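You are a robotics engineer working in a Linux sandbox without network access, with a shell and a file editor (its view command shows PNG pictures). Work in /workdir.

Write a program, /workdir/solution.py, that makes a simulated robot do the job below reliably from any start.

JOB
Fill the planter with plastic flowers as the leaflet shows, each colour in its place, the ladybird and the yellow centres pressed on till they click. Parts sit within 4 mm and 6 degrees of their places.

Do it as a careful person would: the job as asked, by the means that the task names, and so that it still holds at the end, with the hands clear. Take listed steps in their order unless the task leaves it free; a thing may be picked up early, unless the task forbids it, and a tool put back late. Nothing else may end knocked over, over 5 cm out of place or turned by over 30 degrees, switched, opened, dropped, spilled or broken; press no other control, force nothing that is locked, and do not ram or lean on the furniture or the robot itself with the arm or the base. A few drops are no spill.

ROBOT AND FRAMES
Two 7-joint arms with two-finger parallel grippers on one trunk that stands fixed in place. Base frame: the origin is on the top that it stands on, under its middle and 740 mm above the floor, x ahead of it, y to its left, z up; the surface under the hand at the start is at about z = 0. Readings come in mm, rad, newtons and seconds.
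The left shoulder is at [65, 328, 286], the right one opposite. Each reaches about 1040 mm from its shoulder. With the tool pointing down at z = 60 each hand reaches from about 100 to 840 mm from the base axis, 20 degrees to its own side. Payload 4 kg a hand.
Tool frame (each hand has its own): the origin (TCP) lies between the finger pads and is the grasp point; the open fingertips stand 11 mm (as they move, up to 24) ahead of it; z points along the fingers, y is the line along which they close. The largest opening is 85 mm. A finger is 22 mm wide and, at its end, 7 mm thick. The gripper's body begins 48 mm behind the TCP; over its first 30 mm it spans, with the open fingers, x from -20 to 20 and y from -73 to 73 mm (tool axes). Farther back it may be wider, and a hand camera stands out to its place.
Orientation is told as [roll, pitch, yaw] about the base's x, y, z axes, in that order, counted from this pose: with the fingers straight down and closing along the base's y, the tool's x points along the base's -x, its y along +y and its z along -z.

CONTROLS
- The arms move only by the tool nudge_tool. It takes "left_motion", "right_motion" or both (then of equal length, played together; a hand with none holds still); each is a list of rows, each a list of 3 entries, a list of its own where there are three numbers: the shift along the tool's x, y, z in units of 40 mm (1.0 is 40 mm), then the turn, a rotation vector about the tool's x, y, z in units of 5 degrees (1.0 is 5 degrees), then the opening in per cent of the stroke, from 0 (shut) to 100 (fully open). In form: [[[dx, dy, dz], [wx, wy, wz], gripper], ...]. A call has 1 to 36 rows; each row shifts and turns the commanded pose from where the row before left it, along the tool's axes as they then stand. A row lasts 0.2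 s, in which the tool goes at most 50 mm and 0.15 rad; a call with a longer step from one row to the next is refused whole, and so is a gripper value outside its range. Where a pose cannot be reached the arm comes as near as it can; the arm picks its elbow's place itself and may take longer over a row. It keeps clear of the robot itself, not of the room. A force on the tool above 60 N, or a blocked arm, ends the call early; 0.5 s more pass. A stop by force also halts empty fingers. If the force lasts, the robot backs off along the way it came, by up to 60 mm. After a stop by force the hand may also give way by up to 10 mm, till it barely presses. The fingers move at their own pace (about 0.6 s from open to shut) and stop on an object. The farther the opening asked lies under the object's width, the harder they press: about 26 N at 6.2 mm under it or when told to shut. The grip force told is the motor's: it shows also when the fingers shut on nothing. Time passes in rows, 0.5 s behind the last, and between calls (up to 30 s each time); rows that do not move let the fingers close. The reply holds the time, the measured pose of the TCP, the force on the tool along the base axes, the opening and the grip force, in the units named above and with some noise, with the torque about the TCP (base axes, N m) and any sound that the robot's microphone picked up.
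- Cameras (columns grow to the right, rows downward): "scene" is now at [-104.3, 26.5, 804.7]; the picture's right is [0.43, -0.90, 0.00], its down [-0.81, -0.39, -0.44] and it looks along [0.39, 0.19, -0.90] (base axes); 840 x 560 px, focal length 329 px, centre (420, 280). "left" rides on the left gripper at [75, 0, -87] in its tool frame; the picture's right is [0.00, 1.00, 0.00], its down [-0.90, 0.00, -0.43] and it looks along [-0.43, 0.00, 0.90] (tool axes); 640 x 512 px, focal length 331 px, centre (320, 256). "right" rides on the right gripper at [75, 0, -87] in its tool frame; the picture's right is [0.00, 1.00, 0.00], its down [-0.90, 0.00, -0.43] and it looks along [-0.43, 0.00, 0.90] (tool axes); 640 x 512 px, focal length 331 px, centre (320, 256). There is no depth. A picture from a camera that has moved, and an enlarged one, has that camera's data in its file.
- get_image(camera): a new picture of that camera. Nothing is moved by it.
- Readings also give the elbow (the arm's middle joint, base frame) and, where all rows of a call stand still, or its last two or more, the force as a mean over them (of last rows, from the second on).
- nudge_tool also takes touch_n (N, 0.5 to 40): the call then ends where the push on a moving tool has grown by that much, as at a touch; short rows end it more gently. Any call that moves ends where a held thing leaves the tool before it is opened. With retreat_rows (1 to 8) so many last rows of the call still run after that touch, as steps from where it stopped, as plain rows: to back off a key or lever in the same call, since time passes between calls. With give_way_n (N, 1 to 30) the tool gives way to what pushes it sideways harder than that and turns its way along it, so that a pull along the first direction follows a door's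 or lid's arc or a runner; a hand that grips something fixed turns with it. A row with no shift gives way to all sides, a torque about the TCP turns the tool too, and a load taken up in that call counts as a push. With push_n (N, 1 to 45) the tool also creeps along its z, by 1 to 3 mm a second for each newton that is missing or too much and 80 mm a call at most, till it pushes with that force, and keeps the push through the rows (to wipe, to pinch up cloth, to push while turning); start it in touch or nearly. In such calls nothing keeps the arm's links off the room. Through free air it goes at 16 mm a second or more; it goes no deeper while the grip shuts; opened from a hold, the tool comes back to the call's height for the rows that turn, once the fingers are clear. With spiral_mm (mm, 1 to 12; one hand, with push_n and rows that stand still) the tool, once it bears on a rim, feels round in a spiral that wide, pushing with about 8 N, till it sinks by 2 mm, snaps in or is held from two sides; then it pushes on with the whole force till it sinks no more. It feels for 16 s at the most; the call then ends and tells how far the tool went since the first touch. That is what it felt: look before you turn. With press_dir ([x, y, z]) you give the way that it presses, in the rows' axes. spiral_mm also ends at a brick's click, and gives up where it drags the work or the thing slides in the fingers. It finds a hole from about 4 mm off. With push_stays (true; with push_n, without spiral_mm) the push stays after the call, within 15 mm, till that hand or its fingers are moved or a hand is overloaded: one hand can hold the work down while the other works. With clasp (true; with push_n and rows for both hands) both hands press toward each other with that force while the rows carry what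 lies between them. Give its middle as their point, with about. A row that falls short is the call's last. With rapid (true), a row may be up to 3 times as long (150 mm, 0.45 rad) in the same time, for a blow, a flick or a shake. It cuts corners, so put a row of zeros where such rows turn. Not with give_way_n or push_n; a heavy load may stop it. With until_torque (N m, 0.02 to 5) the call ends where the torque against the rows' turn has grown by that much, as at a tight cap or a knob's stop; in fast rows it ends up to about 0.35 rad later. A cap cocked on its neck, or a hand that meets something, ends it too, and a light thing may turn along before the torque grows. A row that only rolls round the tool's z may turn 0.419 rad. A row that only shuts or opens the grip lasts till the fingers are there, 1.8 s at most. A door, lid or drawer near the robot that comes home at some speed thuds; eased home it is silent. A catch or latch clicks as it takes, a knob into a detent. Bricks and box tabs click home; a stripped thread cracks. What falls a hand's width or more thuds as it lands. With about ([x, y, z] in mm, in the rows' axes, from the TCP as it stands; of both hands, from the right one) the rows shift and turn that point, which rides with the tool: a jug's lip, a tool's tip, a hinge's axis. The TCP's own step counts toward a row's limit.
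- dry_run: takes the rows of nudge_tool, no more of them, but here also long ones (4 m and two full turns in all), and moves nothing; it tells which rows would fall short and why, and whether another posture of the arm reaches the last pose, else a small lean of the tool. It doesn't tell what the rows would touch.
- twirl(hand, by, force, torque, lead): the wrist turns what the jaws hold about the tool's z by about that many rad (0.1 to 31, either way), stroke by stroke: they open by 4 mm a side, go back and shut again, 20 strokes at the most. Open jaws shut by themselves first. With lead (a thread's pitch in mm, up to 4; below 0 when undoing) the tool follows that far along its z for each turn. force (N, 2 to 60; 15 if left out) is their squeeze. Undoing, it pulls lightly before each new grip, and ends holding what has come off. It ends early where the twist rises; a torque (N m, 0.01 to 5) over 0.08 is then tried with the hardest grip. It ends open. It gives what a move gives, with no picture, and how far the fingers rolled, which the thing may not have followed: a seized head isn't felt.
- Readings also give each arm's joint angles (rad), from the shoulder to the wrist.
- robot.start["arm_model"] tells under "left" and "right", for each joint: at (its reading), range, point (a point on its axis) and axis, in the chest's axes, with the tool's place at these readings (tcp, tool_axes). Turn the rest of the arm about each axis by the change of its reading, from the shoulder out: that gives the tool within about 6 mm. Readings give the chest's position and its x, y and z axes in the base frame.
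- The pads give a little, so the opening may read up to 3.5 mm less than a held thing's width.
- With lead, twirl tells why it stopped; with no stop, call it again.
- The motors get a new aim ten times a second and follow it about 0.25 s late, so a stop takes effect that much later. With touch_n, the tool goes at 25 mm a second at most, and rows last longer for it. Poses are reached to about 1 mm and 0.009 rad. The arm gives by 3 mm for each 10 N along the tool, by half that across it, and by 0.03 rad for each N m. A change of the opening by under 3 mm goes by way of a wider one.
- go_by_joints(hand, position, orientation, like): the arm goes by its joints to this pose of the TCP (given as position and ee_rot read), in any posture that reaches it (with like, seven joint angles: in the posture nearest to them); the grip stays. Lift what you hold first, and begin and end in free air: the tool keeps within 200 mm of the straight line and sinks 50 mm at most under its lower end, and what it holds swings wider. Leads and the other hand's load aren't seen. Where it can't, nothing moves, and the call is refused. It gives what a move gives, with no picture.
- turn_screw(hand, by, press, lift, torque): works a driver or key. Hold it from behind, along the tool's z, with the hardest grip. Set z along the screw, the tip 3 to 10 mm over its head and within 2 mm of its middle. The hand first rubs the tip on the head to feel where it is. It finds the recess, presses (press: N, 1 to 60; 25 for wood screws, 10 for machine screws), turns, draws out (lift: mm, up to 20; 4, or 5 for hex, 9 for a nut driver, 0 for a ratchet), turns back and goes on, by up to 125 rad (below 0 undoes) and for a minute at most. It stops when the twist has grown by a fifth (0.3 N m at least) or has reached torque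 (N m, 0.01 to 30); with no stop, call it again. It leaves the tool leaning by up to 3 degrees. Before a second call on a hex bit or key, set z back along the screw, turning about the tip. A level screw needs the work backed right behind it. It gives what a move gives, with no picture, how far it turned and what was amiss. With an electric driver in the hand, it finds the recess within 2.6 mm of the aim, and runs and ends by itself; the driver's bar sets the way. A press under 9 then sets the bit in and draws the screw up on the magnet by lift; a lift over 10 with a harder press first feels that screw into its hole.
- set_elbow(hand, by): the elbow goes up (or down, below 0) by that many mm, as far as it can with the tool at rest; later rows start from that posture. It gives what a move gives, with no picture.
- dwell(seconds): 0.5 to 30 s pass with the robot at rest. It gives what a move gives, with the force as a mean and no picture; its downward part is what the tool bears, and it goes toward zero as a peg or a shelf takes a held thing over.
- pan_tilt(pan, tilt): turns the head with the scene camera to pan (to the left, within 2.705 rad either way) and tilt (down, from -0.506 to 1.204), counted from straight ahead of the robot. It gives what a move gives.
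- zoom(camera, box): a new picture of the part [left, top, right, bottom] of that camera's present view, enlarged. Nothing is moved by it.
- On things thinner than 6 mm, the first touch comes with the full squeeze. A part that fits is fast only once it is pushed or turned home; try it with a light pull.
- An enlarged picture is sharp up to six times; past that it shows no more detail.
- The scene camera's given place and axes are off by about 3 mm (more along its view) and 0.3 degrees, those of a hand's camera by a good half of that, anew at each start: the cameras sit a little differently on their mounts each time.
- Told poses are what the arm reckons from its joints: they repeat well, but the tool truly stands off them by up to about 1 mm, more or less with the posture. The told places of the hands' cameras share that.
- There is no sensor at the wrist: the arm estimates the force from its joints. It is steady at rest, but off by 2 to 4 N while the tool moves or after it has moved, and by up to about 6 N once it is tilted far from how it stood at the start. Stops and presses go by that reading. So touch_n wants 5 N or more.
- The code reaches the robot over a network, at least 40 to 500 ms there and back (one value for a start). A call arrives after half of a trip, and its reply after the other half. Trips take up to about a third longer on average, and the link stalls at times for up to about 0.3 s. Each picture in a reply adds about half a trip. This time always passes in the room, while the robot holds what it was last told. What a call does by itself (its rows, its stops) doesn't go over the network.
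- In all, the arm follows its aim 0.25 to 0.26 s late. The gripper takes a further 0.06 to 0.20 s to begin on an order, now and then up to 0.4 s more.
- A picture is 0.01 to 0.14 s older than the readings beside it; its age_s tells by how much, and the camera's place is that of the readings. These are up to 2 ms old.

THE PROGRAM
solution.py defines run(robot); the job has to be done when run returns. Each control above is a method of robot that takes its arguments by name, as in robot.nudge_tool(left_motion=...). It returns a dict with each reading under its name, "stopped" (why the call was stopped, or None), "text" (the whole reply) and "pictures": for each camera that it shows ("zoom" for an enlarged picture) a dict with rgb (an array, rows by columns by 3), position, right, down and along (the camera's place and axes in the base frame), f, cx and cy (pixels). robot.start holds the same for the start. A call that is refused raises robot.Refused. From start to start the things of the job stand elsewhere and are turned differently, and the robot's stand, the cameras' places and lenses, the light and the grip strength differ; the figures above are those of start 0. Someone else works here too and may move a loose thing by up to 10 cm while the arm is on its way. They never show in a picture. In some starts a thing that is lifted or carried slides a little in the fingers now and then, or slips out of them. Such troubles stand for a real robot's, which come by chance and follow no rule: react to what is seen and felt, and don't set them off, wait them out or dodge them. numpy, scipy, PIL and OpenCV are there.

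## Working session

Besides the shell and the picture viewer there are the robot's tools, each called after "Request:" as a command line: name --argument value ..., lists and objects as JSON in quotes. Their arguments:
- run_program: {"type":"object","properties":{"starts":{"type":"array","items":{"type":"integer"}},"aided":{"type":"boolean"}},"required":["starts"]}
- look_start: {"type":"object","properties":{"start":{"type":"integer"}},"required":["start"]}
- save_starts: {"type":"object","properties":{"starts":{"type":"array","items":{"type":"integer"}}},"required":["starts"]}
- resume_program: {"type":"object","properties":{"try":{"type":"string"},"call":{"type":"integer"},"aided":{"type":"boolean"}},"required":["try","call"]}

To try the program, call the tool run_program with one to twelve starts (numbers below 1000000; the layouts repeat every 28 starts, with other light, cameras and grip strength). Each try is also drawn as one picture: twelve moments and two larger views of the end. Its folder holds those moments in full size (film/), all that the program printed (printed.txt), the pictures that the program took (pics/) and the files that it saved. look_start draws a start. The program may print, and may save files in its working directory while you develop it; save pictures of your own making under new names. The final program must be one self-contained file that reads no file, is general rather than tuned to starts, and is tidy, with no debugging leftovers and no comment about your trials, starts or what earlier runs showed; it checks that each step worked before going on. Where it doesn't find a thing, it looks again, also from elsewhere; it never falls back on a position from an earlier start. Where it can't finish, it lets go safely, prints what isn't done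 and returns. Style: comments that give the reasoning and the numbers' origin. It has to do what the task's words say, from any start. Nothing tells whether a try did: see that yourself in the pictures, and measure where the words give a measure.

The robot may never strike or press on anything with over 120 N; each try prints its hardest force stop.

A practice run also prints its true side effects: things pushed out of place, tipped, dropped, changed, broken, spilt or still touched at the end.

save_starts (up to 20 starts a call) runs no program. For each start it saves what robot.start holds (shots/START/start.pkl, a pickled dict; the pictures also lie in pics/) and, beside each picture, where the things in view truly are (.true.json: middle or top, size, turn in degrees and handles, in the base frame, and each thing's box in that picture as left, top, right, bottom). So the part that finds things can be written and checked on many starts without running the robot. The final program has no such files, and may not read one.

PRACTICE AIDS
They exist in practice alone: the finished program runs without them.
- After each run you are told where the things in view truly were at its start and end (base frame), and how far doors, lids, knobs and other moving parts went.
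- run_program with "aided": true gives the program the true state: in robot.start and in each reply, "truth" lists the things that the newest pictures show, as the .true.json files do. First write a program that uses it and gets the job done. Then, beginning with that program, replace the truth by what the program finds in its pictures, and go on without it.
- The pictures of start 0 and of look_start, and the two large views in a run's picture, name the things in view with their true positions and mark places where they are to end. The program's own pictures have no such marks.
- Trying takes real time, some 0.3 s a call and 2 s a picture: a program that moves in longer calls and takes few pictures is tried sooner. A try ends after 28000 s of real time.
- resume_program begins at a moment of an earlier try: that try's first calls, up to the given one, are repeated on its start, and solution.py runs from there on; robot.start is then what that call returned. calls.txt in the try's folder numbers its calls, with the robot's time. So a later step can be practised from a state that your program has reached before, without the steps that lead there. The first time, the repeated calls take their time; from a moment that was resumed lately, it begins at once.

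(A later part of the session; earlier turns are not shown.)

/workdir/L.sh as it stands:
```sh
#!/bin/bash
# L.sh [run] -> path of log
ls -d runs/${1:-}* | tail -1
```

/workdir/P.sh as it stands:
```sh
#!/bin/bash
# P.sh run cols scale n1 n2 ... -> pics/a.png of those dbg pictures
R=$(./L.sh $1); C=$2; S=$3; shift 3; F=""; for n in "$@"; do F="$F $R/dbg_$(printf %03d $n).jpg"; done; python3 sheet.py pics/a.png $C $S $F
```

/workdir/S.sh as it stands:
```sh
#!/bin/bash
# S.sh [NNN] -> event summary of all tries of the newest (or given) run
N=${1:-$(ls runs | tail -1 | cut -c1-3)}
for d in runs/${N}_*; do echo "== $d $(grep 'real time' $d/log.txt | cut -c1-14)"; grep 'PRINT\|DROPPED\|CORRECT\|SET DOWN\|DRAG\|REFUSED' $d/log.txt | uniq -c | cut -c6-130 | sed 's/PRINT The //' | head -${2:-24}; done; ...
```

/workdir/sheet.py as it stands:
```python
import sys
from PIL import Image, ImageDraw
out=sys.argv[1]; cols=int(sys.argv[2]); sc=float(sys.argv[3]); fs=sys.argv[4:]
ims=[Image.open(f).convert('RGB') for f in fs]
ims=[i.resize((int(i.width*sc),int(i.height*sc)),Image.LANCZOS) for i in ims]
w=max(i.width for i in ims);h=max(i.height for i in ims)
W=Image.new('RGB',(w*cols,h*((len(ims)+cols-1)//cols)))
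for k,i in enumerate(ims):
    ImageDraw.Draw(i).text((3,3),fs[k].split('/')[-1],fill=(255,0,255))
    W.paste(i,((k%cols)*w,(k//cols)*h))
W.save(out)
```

```bash
cd /workdir && cat src/h_scout.py src/g_pilot.py
```

```text
# ---------------------------------------------------------------- looking about

KIT_SPREAD = 750.0  # a kit is laid out within about 600 mm, and a part may be moved by 100


class Scout:
    """Keeps what is known of the table up to date."""

    def __init__(self, robot, pilot):
        self.robot, self.pilot, self.table = robot, pilot, pilot.table
        self.scene = Camera(robot, "scene")
        self.ahead = 0.7 * robot.start["head pan, tilt"][0]  # the head begins facing the work
        self.doubted = []  # places where a part seemed to be, but was not when seen from close by
        self.lost = {}  # for each sort and colour of which a part went astray, where that was
        self.searches = 0

    def look(self, camera, points=None, margin=0.0):
        view = camera.whole() if points is None else camera.enlarged(points, margin)
        view.balance(self.table.bare)
        return view

    def glance(self, pan, tilt):
        self.robot.pan_tilt(pan=pan, tilt=tilt)
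        return self.look(self.scene)

    def overviews(self):
        """Pictures of the scene camera in several directions, with the arms out of the way."""
        for arm in self.pilot.arms:
            self.pilot.park(arm)
        for pan, tilt in [(0, 1.1), (0.5, 1.0), (-0.5, 1.0), (0, 0.8)]:
            yield self.glance(self.ahead + pan, tilt)

    def vantages(self, last_seen=None):
        """Cameras and their pictures for a search. After the scene camera, the hands look down
        from all over the table, first where the thing was last seen or most has been hidden."""
        table = self.table
        for whole in self.overviews():
            yield self.scene, whole
        places = table.places(15)
        likely = 1.1 - pick(table.bare_mask(whole), whole.project(places))
        kit = 300 * heading(self.ahead)
        if table.leaflet is not None:  # the kit is laid out in front of its leaflet
            x, y, _ = carry(inverse(table.leaflet), places).T
            likely *= (x < -40) | (np.abs(y - LEAFLET_MIDDLE) > 215)
            kit = carry(table.leaflet, [-320, LEAFLET_MIDDLE, 0])
        areas = [(kit, 450)] + [(last_seen, 200)] * (last_seen is not None)
        likely *= sum(np.exp(-np.sum((places - middle) ** 2, axis=1) / spread ** 2) / spread ** 2
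                      for middle, spread in areas)
        # Each search looks from other angles than the one before.
        aside, twist = [(0.0, 0.0), (0.17, 2.0), (-0.17, -2.0)][self.searches % 3]
        self.searches += 1
        lookouts = [(arm, arm.from_polar(azimuth + aside, radius, 340.0, twist, 0.0))
                    for arm in self.pilot.arms for azimuth in np.arange(-2.0, 2.1, 0.5)
                    for radius in (260.0, 420.0, 580.0)]
        lookouts = [(arm, tool, np.hypot(*(places - tool[:3, 3])[:, :2].T) < 170)
                    for arm, tool in lookouts
                    if tool[1, 3] * arm.shoulder[1] > 0 and norm(tool[:2, 3]) > 200]
        for _ in range(14):
            arm, tool, covered = lookouts.pop(np.argmax([likely[c].sum() for _, _, c in lookouts]))
            log('lookout', arm.name, tool[:3, 3])  #DBG
            try:
                self.pilot.travel(arm, tool, descend=False)
            except Setback:
                continue
            likely[covered] *= 0.25
            arm.set_opening(STROKE)
            yield arm, self.look(arm)

    def clear_view(self):
        """Gets the arms out of the way, having seen where the table ends at the walls."""
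        self.pilot.draw_in()
        views = [self.glance(self.ahead, 1.1), self.glance(-1.1, 0.85)]
        self.table.find_edges(views)
        for view in views:
            self.table.carve(view)
        log('corner', self.table.low, self.table.high)  #DBG
        self.pilot.park_both()

    def survey(self):
        """Finds the planter, the leaflet and the loose parts."""
        table, planter = self.table, None
        for camera, whole in self.vantages():
            table.carve(whole)
            for guess in planter_guesses(whole):
                if planter is None and table.holds(guess[:3, 3]):
                    close = self.look(camera, carry(guess, PLANTER[0]), 40)
                    planter = planter_by_holes(close, guess)
            # The leaflet is sought where something small and blue is printed or lies.
            prints = [whole.on_level(pixels.mean(axis=0), DOT_HEIGHT)
                      for pixels in blobs(planter_blue(whole), 40)]
            prints = [place for place in prints if table.holds(place)]
            while prints and table.leaflet is None:
                place = min(prints, key=lambda p: norm(p - 620 * heading(self.ahead)))
                prints = [other for other in prints if norm(other - place) > 70]
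                reading = read_leaflet(self.look(camera, place, 150))
                if reading:
                    table.leaflet, table.seats = reading[0], seats_in_order(reading[1])
            if planter is not None and table.leaflet is not None:
                table.planter = planter
                return self.scan(camera, whole)
        raise Setback("the planter or its leaflet is nowhere to be seen")

    def missing(self, kind, colour):
        """Whether more seats wait for such a part than parts are known."""
        wanted = [seat for seat in self.table.seats if not seat.filled]
        count = Counter((seat.kind, seat.colour) for seat in wanted)
        count.subtract((part.kind, part.colour) for part in self.table.parts)
        return count[kind, colour] > 0

    def believable(self, place):
        return (self.table.holds(place) and norm(place - self.table.planter[:3, 3]) < KIT_SPREAD
                and sum(norm((other - place)[:2]) < 15 for other in self.doubted) < 2)

    def hide_known(self, view, but=()):
        """Blanks out the parts that are accounted for."""
        for pieces, pose in self.table.bodies(but):
            if pieces is not RACK and pieces is not PLANTER:
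                view.hidden = view.hidden | view.cover(pieces, pose, 4)
        return view

    def scan(self, camera, whole):
        """Adds the missing parts that this picture shows, and maps what else is in it."""
        table, hidden = self.table, whole.hidden
        whole.hidden = hidden | whole.cover(LEAFLET, table.leaflet)
        if any(self.missing(kind, "green") for kind in STEMS):
            self.scan_for_stems(camera, self.hide_known(whole))
        for sort in dict.fromkeys((seat.kind, seat.colour) for seat in table.seats):
            if self.missing(*sort) and sort in self.lost:
                self.scan_for_lost(camera, self.hide_known(whole), *sort)
            if self.missing(*sort) and sort[0] not in STEMS:
                self.scan_for_upright(camera, self.hide_known(whole), *sort)
        whole.hidden = hidden
        table.carve(whole)

    def scan_for_stems(self, camera, whole):
        for place in filter(self.believable, standing_stems(whole)):
            close = self.look(camera, [place + UP * 30, place + UP * TALL.height], 22)
            kind, pose, trust = spot_stem(close, place)
            log_fit('scan', close, kind, pose, trust)  #DBG
            # Seen along its length, a stem that lies on the table looks much like one that stands.
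            astray = self.table.rack is not None and not self.table.floor(place)
            if trust > kind.trust + 0.2 * astray and close.frames(kind.pieces[1:], pose):
                self.table.enter(Part(kind, "green", pose))

    def scan_for_upright(self, camera, whole, kind, colour):
        table = self.table
        for place in self.patches(whole, colour, 0.6 * min(kind.radius, 15), 2 * kind.radius + 20):
            if not table.floor(place) and all(norm(p.middle() - place) > 15 for p in table.parts):
                close = self.look(camera, place, kind.radius + 20)
                pose, trust = spot(close, kind, colour, upright(place * [1, 1, 0]), 12)
                log_fit('scan ' + colour, close, kind, pose, trust)  #DBG
                if trust > kind.trust and close.frames(kind.pieces, pose):
                    table.enter(Part(kind, colour, pose, fallen=(kind, colour) in self.lost))

    def scan_for_lost(self, camera, whole, kind, colour):
        places = self.patches(whole, kind.tint(colour), 20 if colour == "white" else 4,
                              2.6 * kind.size + 20)
        for place in sorted(places, key=lambda p: norm(p - self.lost[kind, colour]))[:4]:
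            close = self.hide_known(self.look(camera, place, 1.6 * kind.size + 15))
            pose, trust = spot_fallen([close], kind, colour, place, self.table.floor)
            log_fit('scan lost', close, kind, pose, trust)  #DBG
            if trust > kind.trust and close.frames(kind.pieces, pose):
                return self.table.enter(Part(kind, colour, pose, fallen=True))

    def patches(self, view, colour, narrowest, longest):
        """The middles of patches of a colour and size on the table or on the kit."""
        mask = cv2.morphologyEx(view.colour(colour), cv2.MORPH_OPEN, disc(1))
        for pixels in blobs(cv2.morphologyEx(mask, cv2.MORPH_CLOSE, disc(1)), 8):
            points = view.on_level(pixels, PLANTER_TOP + 7.0)
            if not self.table.floor(points.mean(axis=0)):
                points = view.on_level(pixels, 7.0)
            middle, sides, _ = cv2.minAreaRect(points[:, :2].astype(np.float32))
            place = np.array([*middle, points[0, 2]])
            if min(sides) > narrowest and max(sides) < longest and self.believable(place):
                yield place

    def known(self, seat):
        parts = [part for part in self.table.parts
                 if part.kind is seat.kind and part.colour == seat.colour]
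        return min(parts, default=None, key=lambda part: apart(part.pose, self.table.planter)
                   + 1000 * (len(part.failed) - part.fallen))

    def find(self, seat):
        """A part for the seat. One that has gone astray is sought first, since it may lie in
        the way of what is still to be built."""
        sort = seat.kind, seat.colour
        vantages = self.vantages(self.lost.get(sort))
        while not self.known(seat) or (sort in self.lost and self.missing(*sort)):
            vantage = next(vantages, None)
            if vantage is None:
                self.doubted.clear()
                break
            self.scan(*vantage)
        if not self.known(seat):
            self.lost.setdefault(sort, self.table.planter[:3, 3])
            raise Setback("it is nowhere to be seen")
        return self.known(seat)

    def lose(self, part):
        self.lost[part.kind, part.colour] = part.middle()

    def forget(self, arm, part):
        """The part is not where it was thought to be: looks round for it from where the hand is."""
        self.table.parts.remove(part)
        self.doubted.append(part.middle())
        self.lose(part)
        self.scan(arm, self.look(arm))
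        raise Setback("it is no longer where it was seen")

    def sight(self, arm, part, span):
        """Measures an upright part again from where the hand is."""
        view = self.look(arm, carry(part.pose, part.kind.corners), span + 6)
        pose, trust = spot(view, part.kind, part.colour, part.pose, span)
        log_fit('sight', view, part.kind, pose, trust)  #DBG
        if trust < part.kind.trust:
            self.forget(arm, part)
        part.pose = pose
        return view

    def examine(self, arm, part):
        """Finds out how a fallen part lies, by looking at it from two sides."""
        kind, views = part.kind, []
        yaw = bearing(part.middle() - arm.shoulder) + math.pi
        if apart(part.pose, self.table.planter) < 200:  # across the row, the stems hide least
            across = heading(yaw_of(self.table.planter) + math.pi / 2)
        else:
            across = heading(yaw + math.pi / 2)
        for side in (-1, 1):
            self.pilot.hover(arm, part.middle() + 45 * heading(yaw) + side * 70 * across, yaw,
                             100 + kind.size)
            views.append(self.hide_known(self.look(arm, part.middle(), kind.size + 40), [part]))
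        areas = [view.colour(kind.tint(part.colour)).mean() for view in views]
        views = [view for view, area in zip(views, areas) if area >= 0.3 * max(areas)]  # not hidden
        pose, trust = spot_fallen(views, kind, part.colour, part.middle(), self.table.floor)
        for view in views: log_fit('examine', view, kind, pose, trust)  #DBG
        if trust < part.kind.trust:
            self.forget(arm, part)
        part.pose = pose

    def match_planter(self, view):
        """Updates the planter's pose if the view shows it. A part of its outline fits in many
        places, so it counts as moved only if it fits clearly better elsewhere."""
        table, hidden = self.table, view.hidden

        def fitted(guess):
            for seat in table.seats:
                if seat.filled:
                    view.hidden = view.hidden | view.cover(seat.kind.pieces, guess @ seat.place, 4)
            # A camera that is 3 mm off along its view sees so large a thing 2 mm too wide.
            result = fit([view], PLANTER_FACE, guess, [3, 3, 0, 0, 0, 0.05], reach=9.0,
                         spacing=3.0, slack=1.8)
            log_fit('planter', view, PLANTER_FACE, *result)  #DBG
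            view.hidden = hidden
            return result

        pose, share = fitted(table.planter)
        if share < 0.93:
            moved = fitted(locate(view, planter_blue(view), PLANTER_FACE, table.planter, 115,
                                  np.arange(-12, 13) * 0.05, grain=6.0)[0])
            if moved[1] > share + 0.07:
                pose, share = moved
        if share > TRUST:
            table.planter = pose
        return share > TRUST

    def track_planter(self, arm):
        """Follows the planter: it is light, and someone may have moved it."""
        view = self.look(arm)
        if arm.part:
            view.hide(arm.part.kind.pieces, view.tool @ arm.grip)
        if not self.match_planter(view):
            found = any(self.match_planter(whole) for whole in self.overviews())
            raise Setback("the planter " + ("has been moved" if found else "is out of sight"))
        self.table.carve(view)

    def calibrate(self, arm, retry):
        """Finds how the hand camera sits on its mount. The planter's holes are viewed from
        two heights and from opposite sides; only the true mount makes all views agree."""
        table = self.table
        ground = table.heights(margins=[20])[20]
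        options = []
        for hole, yaw in itertools.product(HOLES, np.arange(0, math.pi, 0.26)):
            x, y, _ = carry(table.planter, hole)
            tools = [pose_of([x, y, z], tool_axes(yaw_of(table.planter) + yaw + side))
                     for z, side in [(210, 0), (110, 0), (110, math.pi), (210, math.pi)]]
            if all(arm.reaches(tool) and intrusion(ground, carry(tool, hand_points(STROKE))) < -15
                   for tool in tools):
                options.append((abs(hole[0]) / 100 + abs(math.cos(yaw)), tools))
        if not options:
            return  # too far away to work on the planter; it can still fetch things
        sightings = []
        options.sort(key=lambda option: option[0])
        for tool in options[3 * retry % len(options)][1]:
            self.pilot.travel(arm, tool)
            self.track_planter(arm)
            holes = [hole for hole in HOLES if apart(table.planter @ upright(hole), tool) < 135]
            if len(holes) < 2:
                raise Setback("the planter has been moved")
            view = self.look(arm, carry(table.planter, holes), 20)
            for hole in holes:
                place = spot_dark(view, HOLE, carry(table.planter, hole), 9)
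                if place is not None:
                    sightings.append((view, hole, view.project(place), view.scale(place)))

        def misfit(guess):
            planter = table.planter @ upright([*guess[6:8], 0], guess[8])
            gaps = [guess[:6] * [0.05, 0.05, 0.05, 30, 30, 30]]  # mounts are within 2 mm, 0.2 deg
            for view, hole, pixel, scale in sightings:
                view.remount(guess[:6])
                gaps.append((view.project(carry(planter, hole)) - pixel) / scale)
            return np.concatenate(gaps)

        result = least_squares(misfit, np.zeros(9), loss="soft_l1", f_scale=0.3)
        log('calibrated', arm.name, result.x.round(4).tolist(), len(sightings), result.fun.std())  #DBG
        if len({id(sighting[0]) for sighting in sightings}) < 4 or result.fun.std() > 0.35:
            raise Setback("the views of the planter do not agree")
        arm.mount, arm.calibrated = result.x[:6], True
        table.planter = table.planter @ upright([*result.x[6:8], 0], result.x[8])


# ---------------------------------------------------------------- getting about

PARK_HEIGHT = 420.0  # the fingers clear the leaflets' top edges, which are at 260 mm
CEILING = 450.0  # so does a tall stem in them; much higher, the wrist cannot point down


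class Pilot:
    """Moves the arms between places. Only one of them is ever over the table."""

    def __init__(self, arms, table):
        self.arms, self.table = arms, table

    @staticmethod
    def climbs(arm, tool):
        """A function that lists, for a height z, the ways up to it from this pose. The hand rises
        as far as the arm reaches, or backs out along its fingers; from there it straightens and
        draws in, if need be swerving away from the other arm. Each way is its two corners."""
        exits = []
        for way, most in [(UP, CEILING), (tool[:3, 2] / tool[2, 2], 150)]:
            blocked = (rise for rise in np.arange(10, most, 10)
                       if not arm.reaches(shifted(tool, way * rise)))
            exits.append((way, next(blocked, most) - 10))

        @functools.lru_cache(maxsize=None)
        def up_to(z):
            ways = []
            for swerve, (way, rise) in itertools.product((1, 0.85), exits):
                top = shifted(tool, way * min(rise, z - tool[2, 3]))
                offset, twist = top[:2, 3] - arm.shoulder[:2], np.clip(arm.polar(top)[3], -2.7, 2.7)
                stops = [np.array([swerve * bearing(offset), radius, z, twist, 0.0])
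                         for radius in (norm(offset), *range(200, 740, 10))]
                stops.sort(key=lambda stop: abs(stop[1] - norm(offset)))
                roomy = (stop for stop in stops if arm.leeway(arm.from_polar(*stop)) > 10)
                ways.append([arm.polar(top), next(roomy, stops[0])])
            return ways

        return up_to

    def route(self, arm, target, maps):
        """The lowest way up, across and down. Returns its corners in polar terms, or None."""
        points = hand_points(round(arm.width))
        if arm.part:
            points = np.vstack([points, carry(arm.grip, arm.part.kind.corners[::5])])

        def clear(corners):
            way = (arm.from_polar(*stop) for a, b in zip(corners, corners[1:]) for stop in
                   np.linspace(a, b, 2 + int(np.abs(b - a) @ [a[1], 1, 0, 100, 300] / 20)))
            berth = min(margin, arm.berth(arm.pose), arm.berth(target)) - 4
            return all(intrusion(maps[margin], carry(tool, points)) < -12
                       and arm.berth(tool) > berth for tool in way)

        ups, downs = self.climbs(arm, arm.pose), self.climbs(arm, target)
        near = np.abs(arm.polar(target) - arm.polar(arm.pose)) @ [1, 0.003, 0, 1, 1] < 0.4
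        # A way that begins or ends in a tight place is as tight. And whatever the map says of
        # the place where the hand is, it can rise from there.
        for margin, stuck in [(margin, False) for margin in MARGINS[::-1]] + [(MARGINS[0], True)]:
            lowest = min(max(arm.pose[2, 3] + 90 * stuck, target[2, 3]), CEILING)
            for z in np.arange(lowest, CEILING + 1, 15):
                direct = [ups(z)[0][0], downs(z)[0][0]]
                if near and clear(direct):
                    return direct
                up = ups(z)[0] if stuck else next(filter(clear, ups(z)), None)
                down = up and next(filter(clear, downs(z)), None)
                if down:
                    arc = np.array([up[1], up[1], down[1], down[1]])
                    for radius in (np.inf, self.parking(arm)[1]):  # the smaller clears the walls
                        arc[1:3, 1] = np.minimum(arc[1:3, 1], radius)
                        if clear(arc):
                            return [up[0], *arc, down[0]]
        return None

    def travel(self, arm, target, descend=True):
        """Takes the tool over everything to above the target, and then down to it."""
        for other in self.arms:
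            if other is not arm:
                self.park(other)
        try:
            self.follow(arm, self.route(arm, target, self.table.heights()))
            if descend:
                arm.move(target)
        except Setback:
            if not (arm.part and arm.stopped):  # a slip is no fault of the way
                arm.balked.append(target)
            raise

    @staticmethod
    def follow(arm, corners):
        if not corners:
            raise Setback("there is no clear way")
        arm.parked = False
        if abs(corners[0][2] - arm.pose[2, 3]) > 3:
            arm.move(arm.from_polar(*corners[0]))
        # Short swings keep close to the planned arc, and restore the elbow-up posture. Near the
        # robot's own body a swing is refused sooner than a straight move falls short.
        for a, b in zip(corners, corners[1:]):
            azimuth, radius, z, twist, lean = np.abs(b - a)
            hops = max(azimuth / 1.2, (radius + z) / 200, twist / 6, lean / 0.47)
            stops = np.linspace(a, b, math.ceil(hops - 0.02) + 1)
            for start, stop in zip(stops, stops[1:]):
                tool = arm.from_polar(*stop)
                if not (arm.reaches(tool) and arm.swing(tool)):
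                    steps = 2 + int(np.abs(stop - start) @ [3, 0, 0, 0.7, 0])
                    for step in np.linspace(start, stop, steps)[1:]:
                        arm.move(arm.from_polar(*step))

    def parking(self, arm):
        """Out to its own side and back, where it hides little and leaves the other arm room.
        On the way there its camera, 102 mm further out, has to pass the side wall."""
        radius = np.clip(arm.shoulder[1] - self.table.low[1] - 165, 195, 450)
        return np.array([math.copysign(2.2, arm.shoulder[1]), radius, PARK_HEIGHT, 0.0, 0.0])

    def park(self, arm):
        if not arm.parked:
            self.travel(arm, arm.from_polar(*self.parking(arm)), descend=False)
            arm.parked = True

    def draw_in(self):
        """Nothing is mapped at first, so both arms draw in and rise above the leaflets."""
        for arm in self.arms:
            azimuth, radius, _, twist, lean = arm.polar(arm.pose)
            arm.move(arm.from_polar(azimuth, min(radius, 380), PARK_HEIGHT, twist, lean))

    def park_both(self):
        for arm, other in itertools.permutations(self.arms):
            stop, parking = arm.polar(arm.pose), self.parking(arm)
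            drawn_in = [[stop[0], *parking[1:]]] * int(parking[1] < stop[1])
            if not all(arm.swing(arm.from_polar(*corner)) for corner in [*drawn_in, parking]):
                self.follow(arm, [arm.polar(arm.pose), parking])
            arm.parked, other.neighbour = True, arm.spine()

    def hover(self, arm, place, yaw, height=150.0, aside=0.0):
        """Brings the hand as nearly as it can to this height over a place, and opens it to look.
        Standing `aside` toward the camera's side makes the view more slanting."""
        maps = self.table.heights()
        points = np.vstack([hand_points(round(arm.width)), hand_points(STROKE)])
        options = []
        for off, z, x in itertools.product(CLOCK, (0, 60, 150), (0, -60, -120, 70, 125)):
            axes = tool_axes(yaw + off)
            stop = arm.polar(pose_of(place + UP * (height + z) + (aside + x) * axes[:, 0], axes))
            radius = stop[1]
            stop[1] = np.clip(radius, *np.add(arm.radii(stop[2], 0), [1, -1]))
            if abs(stop[1] - radius) < 100:
                tool = arm.from_polar(*stop)
                cost = 20 * abs(off) + z + abs(x) + abs(stop[1] - radius) + 10 * arm.dread(tool)
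                options.append((cost, tool))
        for _, tool in sorted(options, key=lambda option: option[0]):
            if (arm.reaches(tool) and intrusion(maps[20], carry(tool, points)) < -15
                    and self.route(arm, tool, maps)):
                self.travel(arm, tool)
                return arm.set_opening(STROKE)
        raise Setback("there is nowhere to look at it from")
```

```bash
cd /workdir && cat src/f_table.py src/z_debug.py dev/vt.py; ./S.sh 031 30
```

```text
# ---------------------------------------------------------------- the table

CELL = 2.0  # of the map of heights; what pictures show is kept at twice that
MAP_CORNER, MAP_SHAPE = np.array([-300.0, -1100.0]), (640, 1100)
TABLE_DEPTH, TABLE_LENGTH = 860.0, 1800.0
TALLEST = 290.0  # nothing on the tables stands higher than the leaflets
MAST = block((-190, 10), (-35, 35), (0, 900))  # carries the scene camera
MARGINS = (2, 6, 12, 20)  # sideways clearances by which poses are graded


def cells_of(points):
    """Map cells as (column, row): rows run along x and columns along y."""
    return ((np.asarray(points)[..., :2] - MAP_CORNER) / CELL)[..., ::-1]


class Table:
    """What is known of the table: the kit's parts, and how high anything else may stand."""

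    def __init__(self, arms):
        self.parts, self.seats = [], []
        self.bases = [arm.shoulder[:2] for arm in arms]
        self.columns = [MAST] + [lathe([(LINK_RADIUS, 700)], *base) for base in self.bases]
        self.planter = self.rack = self.leaflet = None
        self.ground = np.zeros((MAP_SHAPE[0] // 2, MAP_SHAPE[1] // 2, 3))
        self.ground[..., :2] = np.indices(self.ground.shape[:2]).transpose(1, 2, 0) * 2 * CELL
        self.ground[..., :2] += MAP_CORNER
        self.ceiling = np.full(self.ground.shape[:2], TALLEST, np.float32)
        # The robot stands on the table, so the strip just ahead of it is mostly bare top.
        self.bare = block(np.arange(70, 430, 8), np.arange(-230, 230, 8), [0])
        self.low = self.high = None  # its corners; walls run behind it and along its right end

    def bodies(self, but=()):
        """Pieces and pose of everything recognised."""
        found = [(pieces, pose) for pieces, pose in [(PLANTER, self.planter), (RACK, self.rack)]
                 if pose is not None]
        found += [(part.kind.pieces, part.pose) for part in self.parts if part not in but]
        found += [(seat.kind.pieces, self.planter @ seat.place)
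                  for seat in self.seats if seat.filled and seat not in but]
        return found

    def enter(self, part):
        """Adds a part. The rack is known by the row of stems in it."""
        self.parts = [other for other in self.parts
                      if norm(other.middle() - part.middle()) > 12] + [part]
        feet = np.array([other.pose[:3, 3] for other in self.parts
                         if other.kind in STEMS and not other.fallen])
        if part.kind in STEMS and len(feet) == 5:
            along = np.linalg.svd(feet - feet.mean(axis=0))[2][0]
            self.rack = upright(feet.mean(axis=0) * [1, 1, 0], bearing(along))

    def bare_mask(self, view):
        """Grows the known bare places up to where the colour changes in a step: light tints
        the top only gradually."""
        tints = cv2.GaussianBlur(view.tints(), (0, 0), 1.2)
        table = np.log(TABLE_RGB[[0, 2]] / TABLE_RGB[1])
        a, b = tints[..., 0] - table[0], tints[..., 1] - table[1]
        step = np.maximum(np.hypot(*np.gradient(a - b)), 0.7 * np.hypot(*np.gradient(a + b)))
        even = ((step < 0.016) & (a - b > -0.13) & (a - b < 0.3) & (np.abs(a + b) < 0.15)
                & (tints[..., 2] > -1.0) & (view.hidden == 0))
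        even = cv2.morphologyEx(even.astype(np.uint8), cv2.MORPH_OPEN, disc(1))
        count, labels = cv2.connectedComponents(even, connectivity=4)
        seeds = view.project(self.bare)
        votes = np.bincount(pick(labels, seeds[view.shows(seeds)]), minlength=count)
        votes[0] = 0
        mask = (votes > max(30, 0.08 * votes.max()))[labels].astype(np.uint8)
        return cv2.dilate(cv2.morphologyEx(mask, cv2.MORPH_CLOSE, disc(4)), disc(2))

    def find_edges(self, views):
        """Arms and leaflets hide parts of the top, and in warm light a wall can pass for it. So
        the two open edges are found by vote, and the table's size bounds the other two."""
        seen = np.zeros(self.ceiling.shape, bool)
        for view in views:
            pixels = view.project(self.ground)
            seen |= view.shows(pixels) & (pick(self.bare_mask(view), pixels) > 0)
        if seen.mean() < 0.1:
            raise Setback("the table cannot be made out")
        x, y = (np.ma.masked_array(self.ground[..., k], ~seen) for k in range(2))
        front = np.percentile(x.min(axis=0).compressed(), 30)
        left = np.percentile(y.max(axis=1).compressed(), 75)
        self.low = np.array([front, max(y.min(), left - TABLE_LENGTH)])
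        self.high = np.array([min(x.max(), front + TABLE_DEPTH), left])
        self.bare = self.ground[seen & self.holds(self.ground, 10)][::2]

    def holds(self, points, inset=0.0):
        points = points[..., :2]
        return ((points >= self.low + inset) & (points <= self.high - inset)).all(axis=-1)

    def places(self, inset):
        """A coarse grid over the top."""
        grid = self.ground[::4, ::4]
        return grid[self.holds(grid, inset)]

    def carve(self, view):
        """A ray that ends on the bare top passed over everything on its way."""
        pixels = np.indices(view.hidden.shape)[::-1].transpose(1, 2, 0)
        mask = self.bare_mask(view) & self.holds(view.on_level(pixels, 0.0))
        for pieces, pose in self.bodies():  # these are put into the map by their own shapes
            mask |= view.cover(pieces, pose, 9)
        # How far out each ray is known to be free; an arm's base hides what lies behind it.
        sight = mask * np.float32(1e4)
        for base in self.bases:
            covered = view.cover([lathe([(LINK_RADIUS, 0), (LINK_RADIUS, 200)], *base)], grow=6)
            sight = np.maximum(sight, covered * np.float32(norm(base - view.eye[:2])))
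        distance = np.linalg.norm((self.ground - view.eye)[..., :2], axis=2)
        for z in (200, 150, 110, 80, 55, 35, 20, 0):
            pixels = view.project(self.ground + UP * z)
            free = view.shows(pixels) & (pick(sight, pixels) > distance) & (z < view.eye[2] - 50)
            self.ceiling[free & (self.ceiling > z)] = z

    def floor(self, point):
        """The height of what a thing at this point lies on."""
        for (body,), pose in [(PLANTER, self.planter), (RACK, self.rack)]:
            size = body.max(axis=0)
            if pose is not None and (np.abs(carry(inverse(pose), point)) < size)[:2].all():
                return size[2]
        return 0.0

    def heights(self, but=(), margins=MARGINS):
        """For each sideways margin, the map of the heights to stay above."""
        heights = cv2.resize(self.ceiling, MAP_SHAPE[::-1], interpolation=cv2.INTER_NEAREST)
        leaflet = [(LEAFLET, self.leaflet)] * (self.leaflet is not None)
        for pieces, pose in leaflet + self.bodies(but) + [(self.columns, np.eye(4))]:
            for piece in pieces:
                points = carry(pose, piece)
                hull = cv2.convexHull(cells_of(points).round().astype(np.int32))
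                area = cv2.fillConvexPoly(np.zeros(MAP_SHAPE, np.uint8), hull, 1) > 0
                below = heights[area] * (pieces is not LEAFLET)  # nothing stands over the leaflet
                heights[area] = np.maximum(below, points[:, 2].max())
        column, row = cells_of([self.high[0], self.low[1]]).astype(int)
        heights[row + 2:] = heights[:, :max(column - 2, 0)] = 2000
        return {margin: cv2.dilate(heights, disc(margin / CELL)) for margin in margins}


def intrusion(heights, points):
    """How far the points would have to rise to be clear; below 0 if they are."""
    return float((pick(heights, cells_of(points)) - points[:, 2]).max())


def clearance(maps, points):
    """The widest sideways margin that the points keep, or 0."""
    return max([0] + [margin for margin, heights in maps.items() if intrusion(heights, points) < 0])




import os, sys, traceback, pickle, time
np.set_printoptions(suppress=True, precision=2, linewidth=200)
LOG = open('log.txt', 'w'); COUNT = [0]; T0 = time.time()
os.makedirs('dbg', exist_ok=True)
def log(*a): print(*a, file=LOG, flush=True)
def pp(T): return '%s yaw %.1f tilt %.1f' % (T[:3, 3].round(2), np.degrees(yaw_of(T)), np.degrees(tilt_of(T)))
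def log_reply(arm, r):
    n = arm.name; st = [f.name for f in traceback.extract_stack()[-7:-2]]
    extra = [l for l in r['text'].split('\n') if l.split(':')[0] not in r or 'sound' in l or 'heard' in l]
    log('  .', n[0], r['time'], '>'.join(s for s in st if s not in ('play', 'run', 'build', '<module>', '_run_code', 'slide')), r[n + '_position'], r[n + '_ee_rot'], 'F', r[n + '_ft_force'], 'w', r[n + '_grip_width'], r[n + '_finger_force'], 'q3', r[n + '_joint angles'][2], (r['stopped'] or '')[:110], extra or '')
def log_fit(tag, view, kind, pose, share):
    COUNT[0] += 1; pieces = getattr(kind, 'pieces', kind)
    log('#%d' % COUNT[0], tag, getattr(kind, 'name', ''), pp(pose), 'share %.2f' % share)
    im = view.rgb.astype(np.uint8).copy(); im[(view.hidden > 0) & (np.indices(view.hidden.shape).sum(0) % 8 == 0)] = (0, 160, 255)
    p, n = outline(view, pieces, pose, 1.0)
    for u in view.project(carry(pose, p)): cv2.circle(im, (int(u[0] * 8), int(u[1] * 8)), 10, (255, 0, 255), -1, cv2.LINE_AA, 3)
    cv2.putText(im, '%s %.2f' % (tag, share), (5, 40), 0, .8, (255, 255, 0), 2)
    cv2.imwrite('dbg_%03d.jpg' % COUNT[0], im[..., ::-1])
def log_table(job):
    t = job.table
    log('planter', pp(t.planter), 'leaflet', pp(t.leaflet), [s.colour for s in sorted(t.seats[9::2], key=lambda s: s.hole)])
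    for p in t.parts: log('  ', p.colour, p.kind.name, pp(p.pose))
    h = t.heights(margins=[2])[2]
    cv2.imwrite('map_%03d.png' % COUNT[0], cv2.applyColorMap(np.clip(np.sqrt(h) * 14, 0, 255).astype(np.uint8), cv2.COLORMAP_JET)[::-1, ::-1])
_print = print
def print(*a, **k):
    if 'file' in k: return _print(*a, **k)
    log('PRINT', *a, '[%d]' % dump() if len(DUMPS) < 40 else '')
    if str(a[0]).startswith(('Not', 'The planter is fin', 'CRASH')): _print(*(str(x)[:80] for x in a))
def log_end(job):
    sc = job.scout; sc.robot.pan_tilt(pan=float(bearing(job.table.planter[:3, 3] + [160, 0, 0])), tilt=1.0)
    r = sc.robot.get_image(camera='scene'); sc.look(sc.scene)
    v = sc.look(sc.scene, carry(job.table.planter, block((-150, 150), (-30, 30), (0, 160))), 10)
    cv2.imwrite('end.jpg', v.rgb.astype(np.uint8)[..., ::-1]); log_table(job); log('real time', time.time() - T0)
    T = r.get('truth')
    if T:
        pickle.dump(T, open('truth_end.pkl', 'wb'))
_run = run
def run(robot):
    try: _run(robot)
    except Exception as e:
        log(traceback.format_exc()); print('CRASH', repr(e))
JOB = []
_init = Job.__init__
def _job_init(self, robot): _init(self, robot); JOB.append(self)
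Job.__init__ = _job_init
def dump():
    job = JOB[0]; t = job.table; P = lambda p: p and (p.kind.name, p.colour, p.pose, p.fallen)
    d = dict(table={k: getattr(t, k) for k in ('planter', 'rack', 'leaflet', 'low', 'high', 'bare')}, ceiling=t.ceiling.astype(np.uint16), parts=[P(p) for p in t.parts], seats=[(s.filled, s.home, s.checked, s.attempts) for s in t.seats],
             arms={a.name: ({k: getattr(a, k) for k in ('pose', 'aim', 'width', 'elbow', 'neighbour', 'balked', 'calibrated', 'parked', 'grip', 'mount')}, P(a.part)) for a in job.arms},
             start={k: v for k, v in job.scout.robot.start.items() if k != 'truth'})
    import gzip; DUMPS.append(0); pickle.dump(d, gzip.open('state_%02d.pkl.gz' % len(DUMPS), 'wb', 1)); return len(DUMPS)
DUMPS = []
import json,glob,pickle,time,sys
from PIL import Image
for f in sorted(glob.glob('/workdir/src/[a-y]_*.py')): exec(open(f).read())
def load(f):
    c=json.load(open(f[:-4]+'.json')); c['rgb']=np.array(Image.open(f).convert('RGB')); return c
def save(f,im): Image.fromarray(np.asarray(im,np.uint8)).save('/workdir/pics/'+f)
def tile(ims,cols):
    h=max(i.shape[0] for i in ims);w=max(i.shape[1] for i in ims)
    W=np.zeros((h*((len(ims)+cols-1)//cols),w*cols,3),np.uint8)
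    for k,i in enumerate(ims):
        if i.ndim==2: i=np.dstack([i]*3)
        W[k//cols*h:k//cols*h+i.shape[0],k%cols*w:k%cols*w+i.shape[1]]=i
    return W
def draw(v,pieces,pose,im=None,col=(255,0,255)):
    im=v.rgb.astype(np.uint8).copy() if im is None else im
    p,n=outline(v,pieces,pose,1.0)
    for u in v.project(carry(pose,p)): cv2.circle(im,(int(u[0]*8),int(u[1]*8)),10,col,-1,cv2.LINE_AA,3)
    return im
def pp(T): return '%s yaw %.1f tilt %.1f'%(T[:3,3].round(2),np.degrees(yaw_of(T)),np.degrees(tilt_of(T)))

def log(*a): pass
log_reply=log_fit=log_table=log_end=log
def state(run,n):
    import gzip
    d=pickle.load(gzip.open('/workdir/runs/%s/state_%02d.pkl.gz'%(run,n)))
    class R: start=d['start']; Refused=KeyError
    job=Job(R); t=job.table; t.__dict__.update(d['table']); t.ceiling=d['ceiling'].astype(np.float32)
    K={k.name:k for k in (TALL,SHORT,COLLAR,HEAD,CENTRE,LADYBIRD)}; P=lambda p: p and Part(K[p[0]],*p[1:])
    t.parts=[P(p) for p in d['parts']]; t.seats=seats_in_order(HEAD_COLOURS)
    for s,v in zip(t.seats,d['seats']): s.filled,s.home,s.checked,s.attempts=v
    for a in job.arms: a.__dict__.update(d['arms'][a.name][0]); a.part=P(d['arms'][a.name][1])
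    if t.low is None: t.low=np.array([-70.,-1100]); t.high=np.minimum(t.edge.max(0)[0],[790,690])
    return job
np.set_printoptions(suppress=True,precision=2,linewidth=180)
== runs/031_start12 real time 1106
 1 teal leaf collar of flower 3: it would not go in. [1]
 1 SET DOWN [420.02  51.99   0.03] yaw 59.8 tilt 0.0 [16. 14.]
 1 CORRECT teal leaf collar of flower 5
 1 white head of flower 2: the right arm did not arrive (stopped in row 2 (right hand): the held thing left the too
 1 DROPPED [169.24 336.28  31.67] yaw 20.4 tilt 0.1
 1 planter is finished. [3]
== runs/031_start13 real time 1085
 1 teal leaf collar of flower 5: it is no longer where it was seen. [1]
 1 planter is finished. [2]
== runs/031_start25 real time 974.
 1 planter is finished. [1]
== runs/031_start27 real time 1180
 1 teal leaf collar of flower 5: it is no longer where it was seen. [1]
 1 purple head of flower 3: the left arm did not arrive (stopped (left hand): the held thing left the tool; the com
 1 DROPPED [249.98 168.6  182.34] yaw 0.8 tilt 0.4
 1 purple head of flower 3: it would not go in. [3]
 1 SET DOWN [195.88 212.     0.48] yaw -5.9 tilt 1.0 [14. -1.]
 1 planter is finished. [4]
== runs/031_start6 real time 3100
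 1 teal leaf collar of flower 5: the left arm did not arrive (stopped (left hand): the held thing left the tool; th
 1 DROPPED [588.09 430.87 317.46] yaw 37.9 tilt 0.0
 1 white head of flower 2: there is nowhere to look at it from. [2]
 1 white head of flower 2: there is nowhere to look at it from. [3]
 1 white head of flower 2: there is nowhere to look at it from. [4]
 1 white head of flower 2: the planter has been moved. [5]
 1 SET DOWN [196.   243.99   0.04] yaw -19.4 tilt 0.0 [ 18. -26.]
 1 orange head of flower 4: there is nowhere to look at it from. [6]
 1 orange head of flower 4: there is nowhere to look at it from. [7]
 1 red head of flower 1: the left arm did not arrive (stopped in row 3 (left hand): the held thing left the tool; t
 1 DROPPED [431.72 470.85  29.37] yaw -15.9 tilt 0.1
 1 red head of flower 1: there is nowhere to look at it from. [9]
 1 red head of flower 1: there is nowhere to look at it from. [10]
 1 SET DOWN [420.01 269.8   24.32] yaw -179.9 tilt 90.0 [131.  52.]
 1 SET DOWN [307.99 132.01   0.05] yaw -84.3 tilt 0.1 [ 63. -38.]
 1 yellow centre of flower 1: the left arm did not arrive (stopped (left hand): the held thing left the tool; the c
 1 DROPPED [295.72 -33.34 197.07] yaw 25.7 tilt 0.4
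 1 yellow centre of flower 1: there is nowhere to look at it from. [12]
 1 SET DOWN [ 173.5 -172.     9. ] yaw 90.0 tilt 90.0 [-84. -30.]
 1 SET DOWN [ 244. -108.    0.] yaw 120.1 tilt 0.0 [  6. -23.]
 1 yellow centre of flower 1: the left arm did not arrive (stopped (left hand): the held thing left the tool; the c
 1 DROPPED [ 172.27 -170.94  189.68] yaw -179.7 tilt 90.0
 1 yellow centre of flower 1: there is nowhere to look at it from. [14]
 1 yellow centre of flower 1: there is nowhere to look at it from. [15]
 1 purple head of flower 3: there is nowhere to look at it from. [16]
 1 purple head of flower 3: there is no clear way. [17]
 1 yellow centre of flower 3: there is nowhere to look at it from. [18]
 1 yellow centre of flower 5: it is no longer where it was seen. [19]
 1 yellow centre of flower 5: it is nowhere to be seen. [20]
 1 yellow centre of flower 5: it is no longer where it was seen. [21]
== runs/031_start7 real time 637.
 1 teal leaf collar of flower 5: it lies where the fingers cannot get at it. [1]
 1 teal leaf collar of flower 5: it lies where the fingers cannot get at it. [2]
 1 teal leaf collar of flower 5: it lies where the fingers cannot get at it. [3]
 1 teal leaf collar of flower 5: it lies where the fingers cannot get at it. [4]
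 1 teal leaf collar of flower 5: it lies where the fingers cannot get at it. [5]
 1 teal leaf collar of flower 5: it lies where the fingers cannot get at it. [6]
 1 teal leaf collar of flower 5: it lies where the fingers cannot get at it. [7]
 1 teal leaf collar of flower 5: it lies where the fingers cannot get at it. [8]
 1 teal leaf collar of flower 5: it lies where the fingers cannot get at it. [9]
 1 teal leaf collar of flower 5: it lies where the fingers cannot get at it. [10]
 1 teal leaf collar of flower 5: it lies where the fingers cannot get at it. [11]
 1 teal leaf collar of flower 5: it lies where the fingers cannot get at it. [12]
 1 teal leaf collar of flower 5: it lies where the fingers cannot get at it. [13]
 1 teal leaf collar of flower 5: it lies where the fingers cannot get at it. [14]
 1 teal leaf collar of flower 5: it lies where the fingers cannot get at it. [15]
 1 teal leaf collar of flower 5: it lies where the fingers cannot get at it. [16]
 1 teal leaf collar of flower 5: it lies where the fingers cannot get at it. [17]
 1 teal leaf collar of flower 5: it lies where the fingers cannot get at it. [18]
 1 teal leaf collar of flower 5: it lies where the fingers cannot get at it. [19]
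 1 teal leaf collar of flower 5: it lies where the fingers cannot get at it. [20]
 1 teal leaf collar of flower 5: it lies where the fingers cannot get at it. [21]
 1 teal leaf collar of flower 5: it lies where the fingers cannot get at it. [22]
 1 teal leaf collar of flower 5: it lies where the fingers cannot get at it. [23]
 1 teal leaf collar of flower 5: it lies where the fingers cannot get at it. [24]
 1 PRINT Not done: teal leaf collar of flower 5, white head of flower 2, yellow centre of flower 2, orange head of flower 4, 
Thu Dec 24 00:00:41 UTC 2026
```

```bash
cd /workdir && ./P.sh 031_start6 3 0.6 153 154 155 156 && grep -n "^#15[2-7] " -B2 runs/031_start6/log.txt | cut -c1-200 | head -30
```

```text
540-  . l 806.5 attempt>grasp>set_opening>rest [178.3, 424.1, 25.8] [-0.004, -0.455, -2.737] F [1.0, 0.9, 0.6] w 47.3 31.4 q3 0.04  
541-grip [ 7.84 -1.53 25.27] 47.3
542:#152 hold head [173.5  424.25  -0.92] yaw 3.7 tilt 0.4 share 0.93
--
548-  . l 822.0 attempt>put>travel>follow>swing [154.9, 58.0, 208.2] [0.0, -0.457, -2.939] F [0.1, -0.8, 0.2] w 47.3 31.3 q3 0.04  
549-  . l 823.1 put>travel>move [154.4, 59.1, 208.1] [0.0, -0.455, -2.941] F [-0.7, 0.2, -0.4] w 47.3 32.0 q3 0.04  
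550:#153 hold head [150.05  59.96 181.92] yaw -8.0 tilt 0.4 share 0.93
551-   in hand [0.28 0.03 0.2 ] yaw -0.1 tilt 0.0 slid 0.4 share 0.93 47.3
552:#154 planter  [273.62  16.59   0.  ] yaw -7.7 tilt 0.0 share 0.00
553:#155 planter  [273.62  16.59   0.  ] yaw -7.7 tilt 0.0 share 0.00
--
557-  . l 837.4 overviews>park>travel>follow>swing [254.8, 674.6, 419.7] [0.002, -0.002, -1.751] F [0.9, -0.5, -0.2] w 47.3 31.2 q3 0.054  
558-  . l 841.3 overviews>park>travel>follow>swing [-205.5, 694.0, 419.7] [-0.003, 0.002, -0.942] F [0.2, -0.6, -1.4] w 47.3 30.6 q3 0.049  
559:#156 planter  [275.82  16.85   0.  ] yaw -7.8 tilt 0.0 share 0.96
--
575-  . l 874.5 hover>travel>move [213.6, 232.8, 157.2] [0.0, -0.004, 2.49] F [-0.7, 0.7, -1.1] w 56.8 0.1 q3 -0.098  
576-  . l 875.9 approach>hover>set_opening>rest [213.6, 232.8, 157.2] [0.0, -0.004, 2.49] F [-1.0, 0.7, -0.9] w 85.1 0.0 q3 -0.098  
577:#157 sight head [197.6  242.76   0.08] yaw -19.7 tilt 0.0 share 0.85
```

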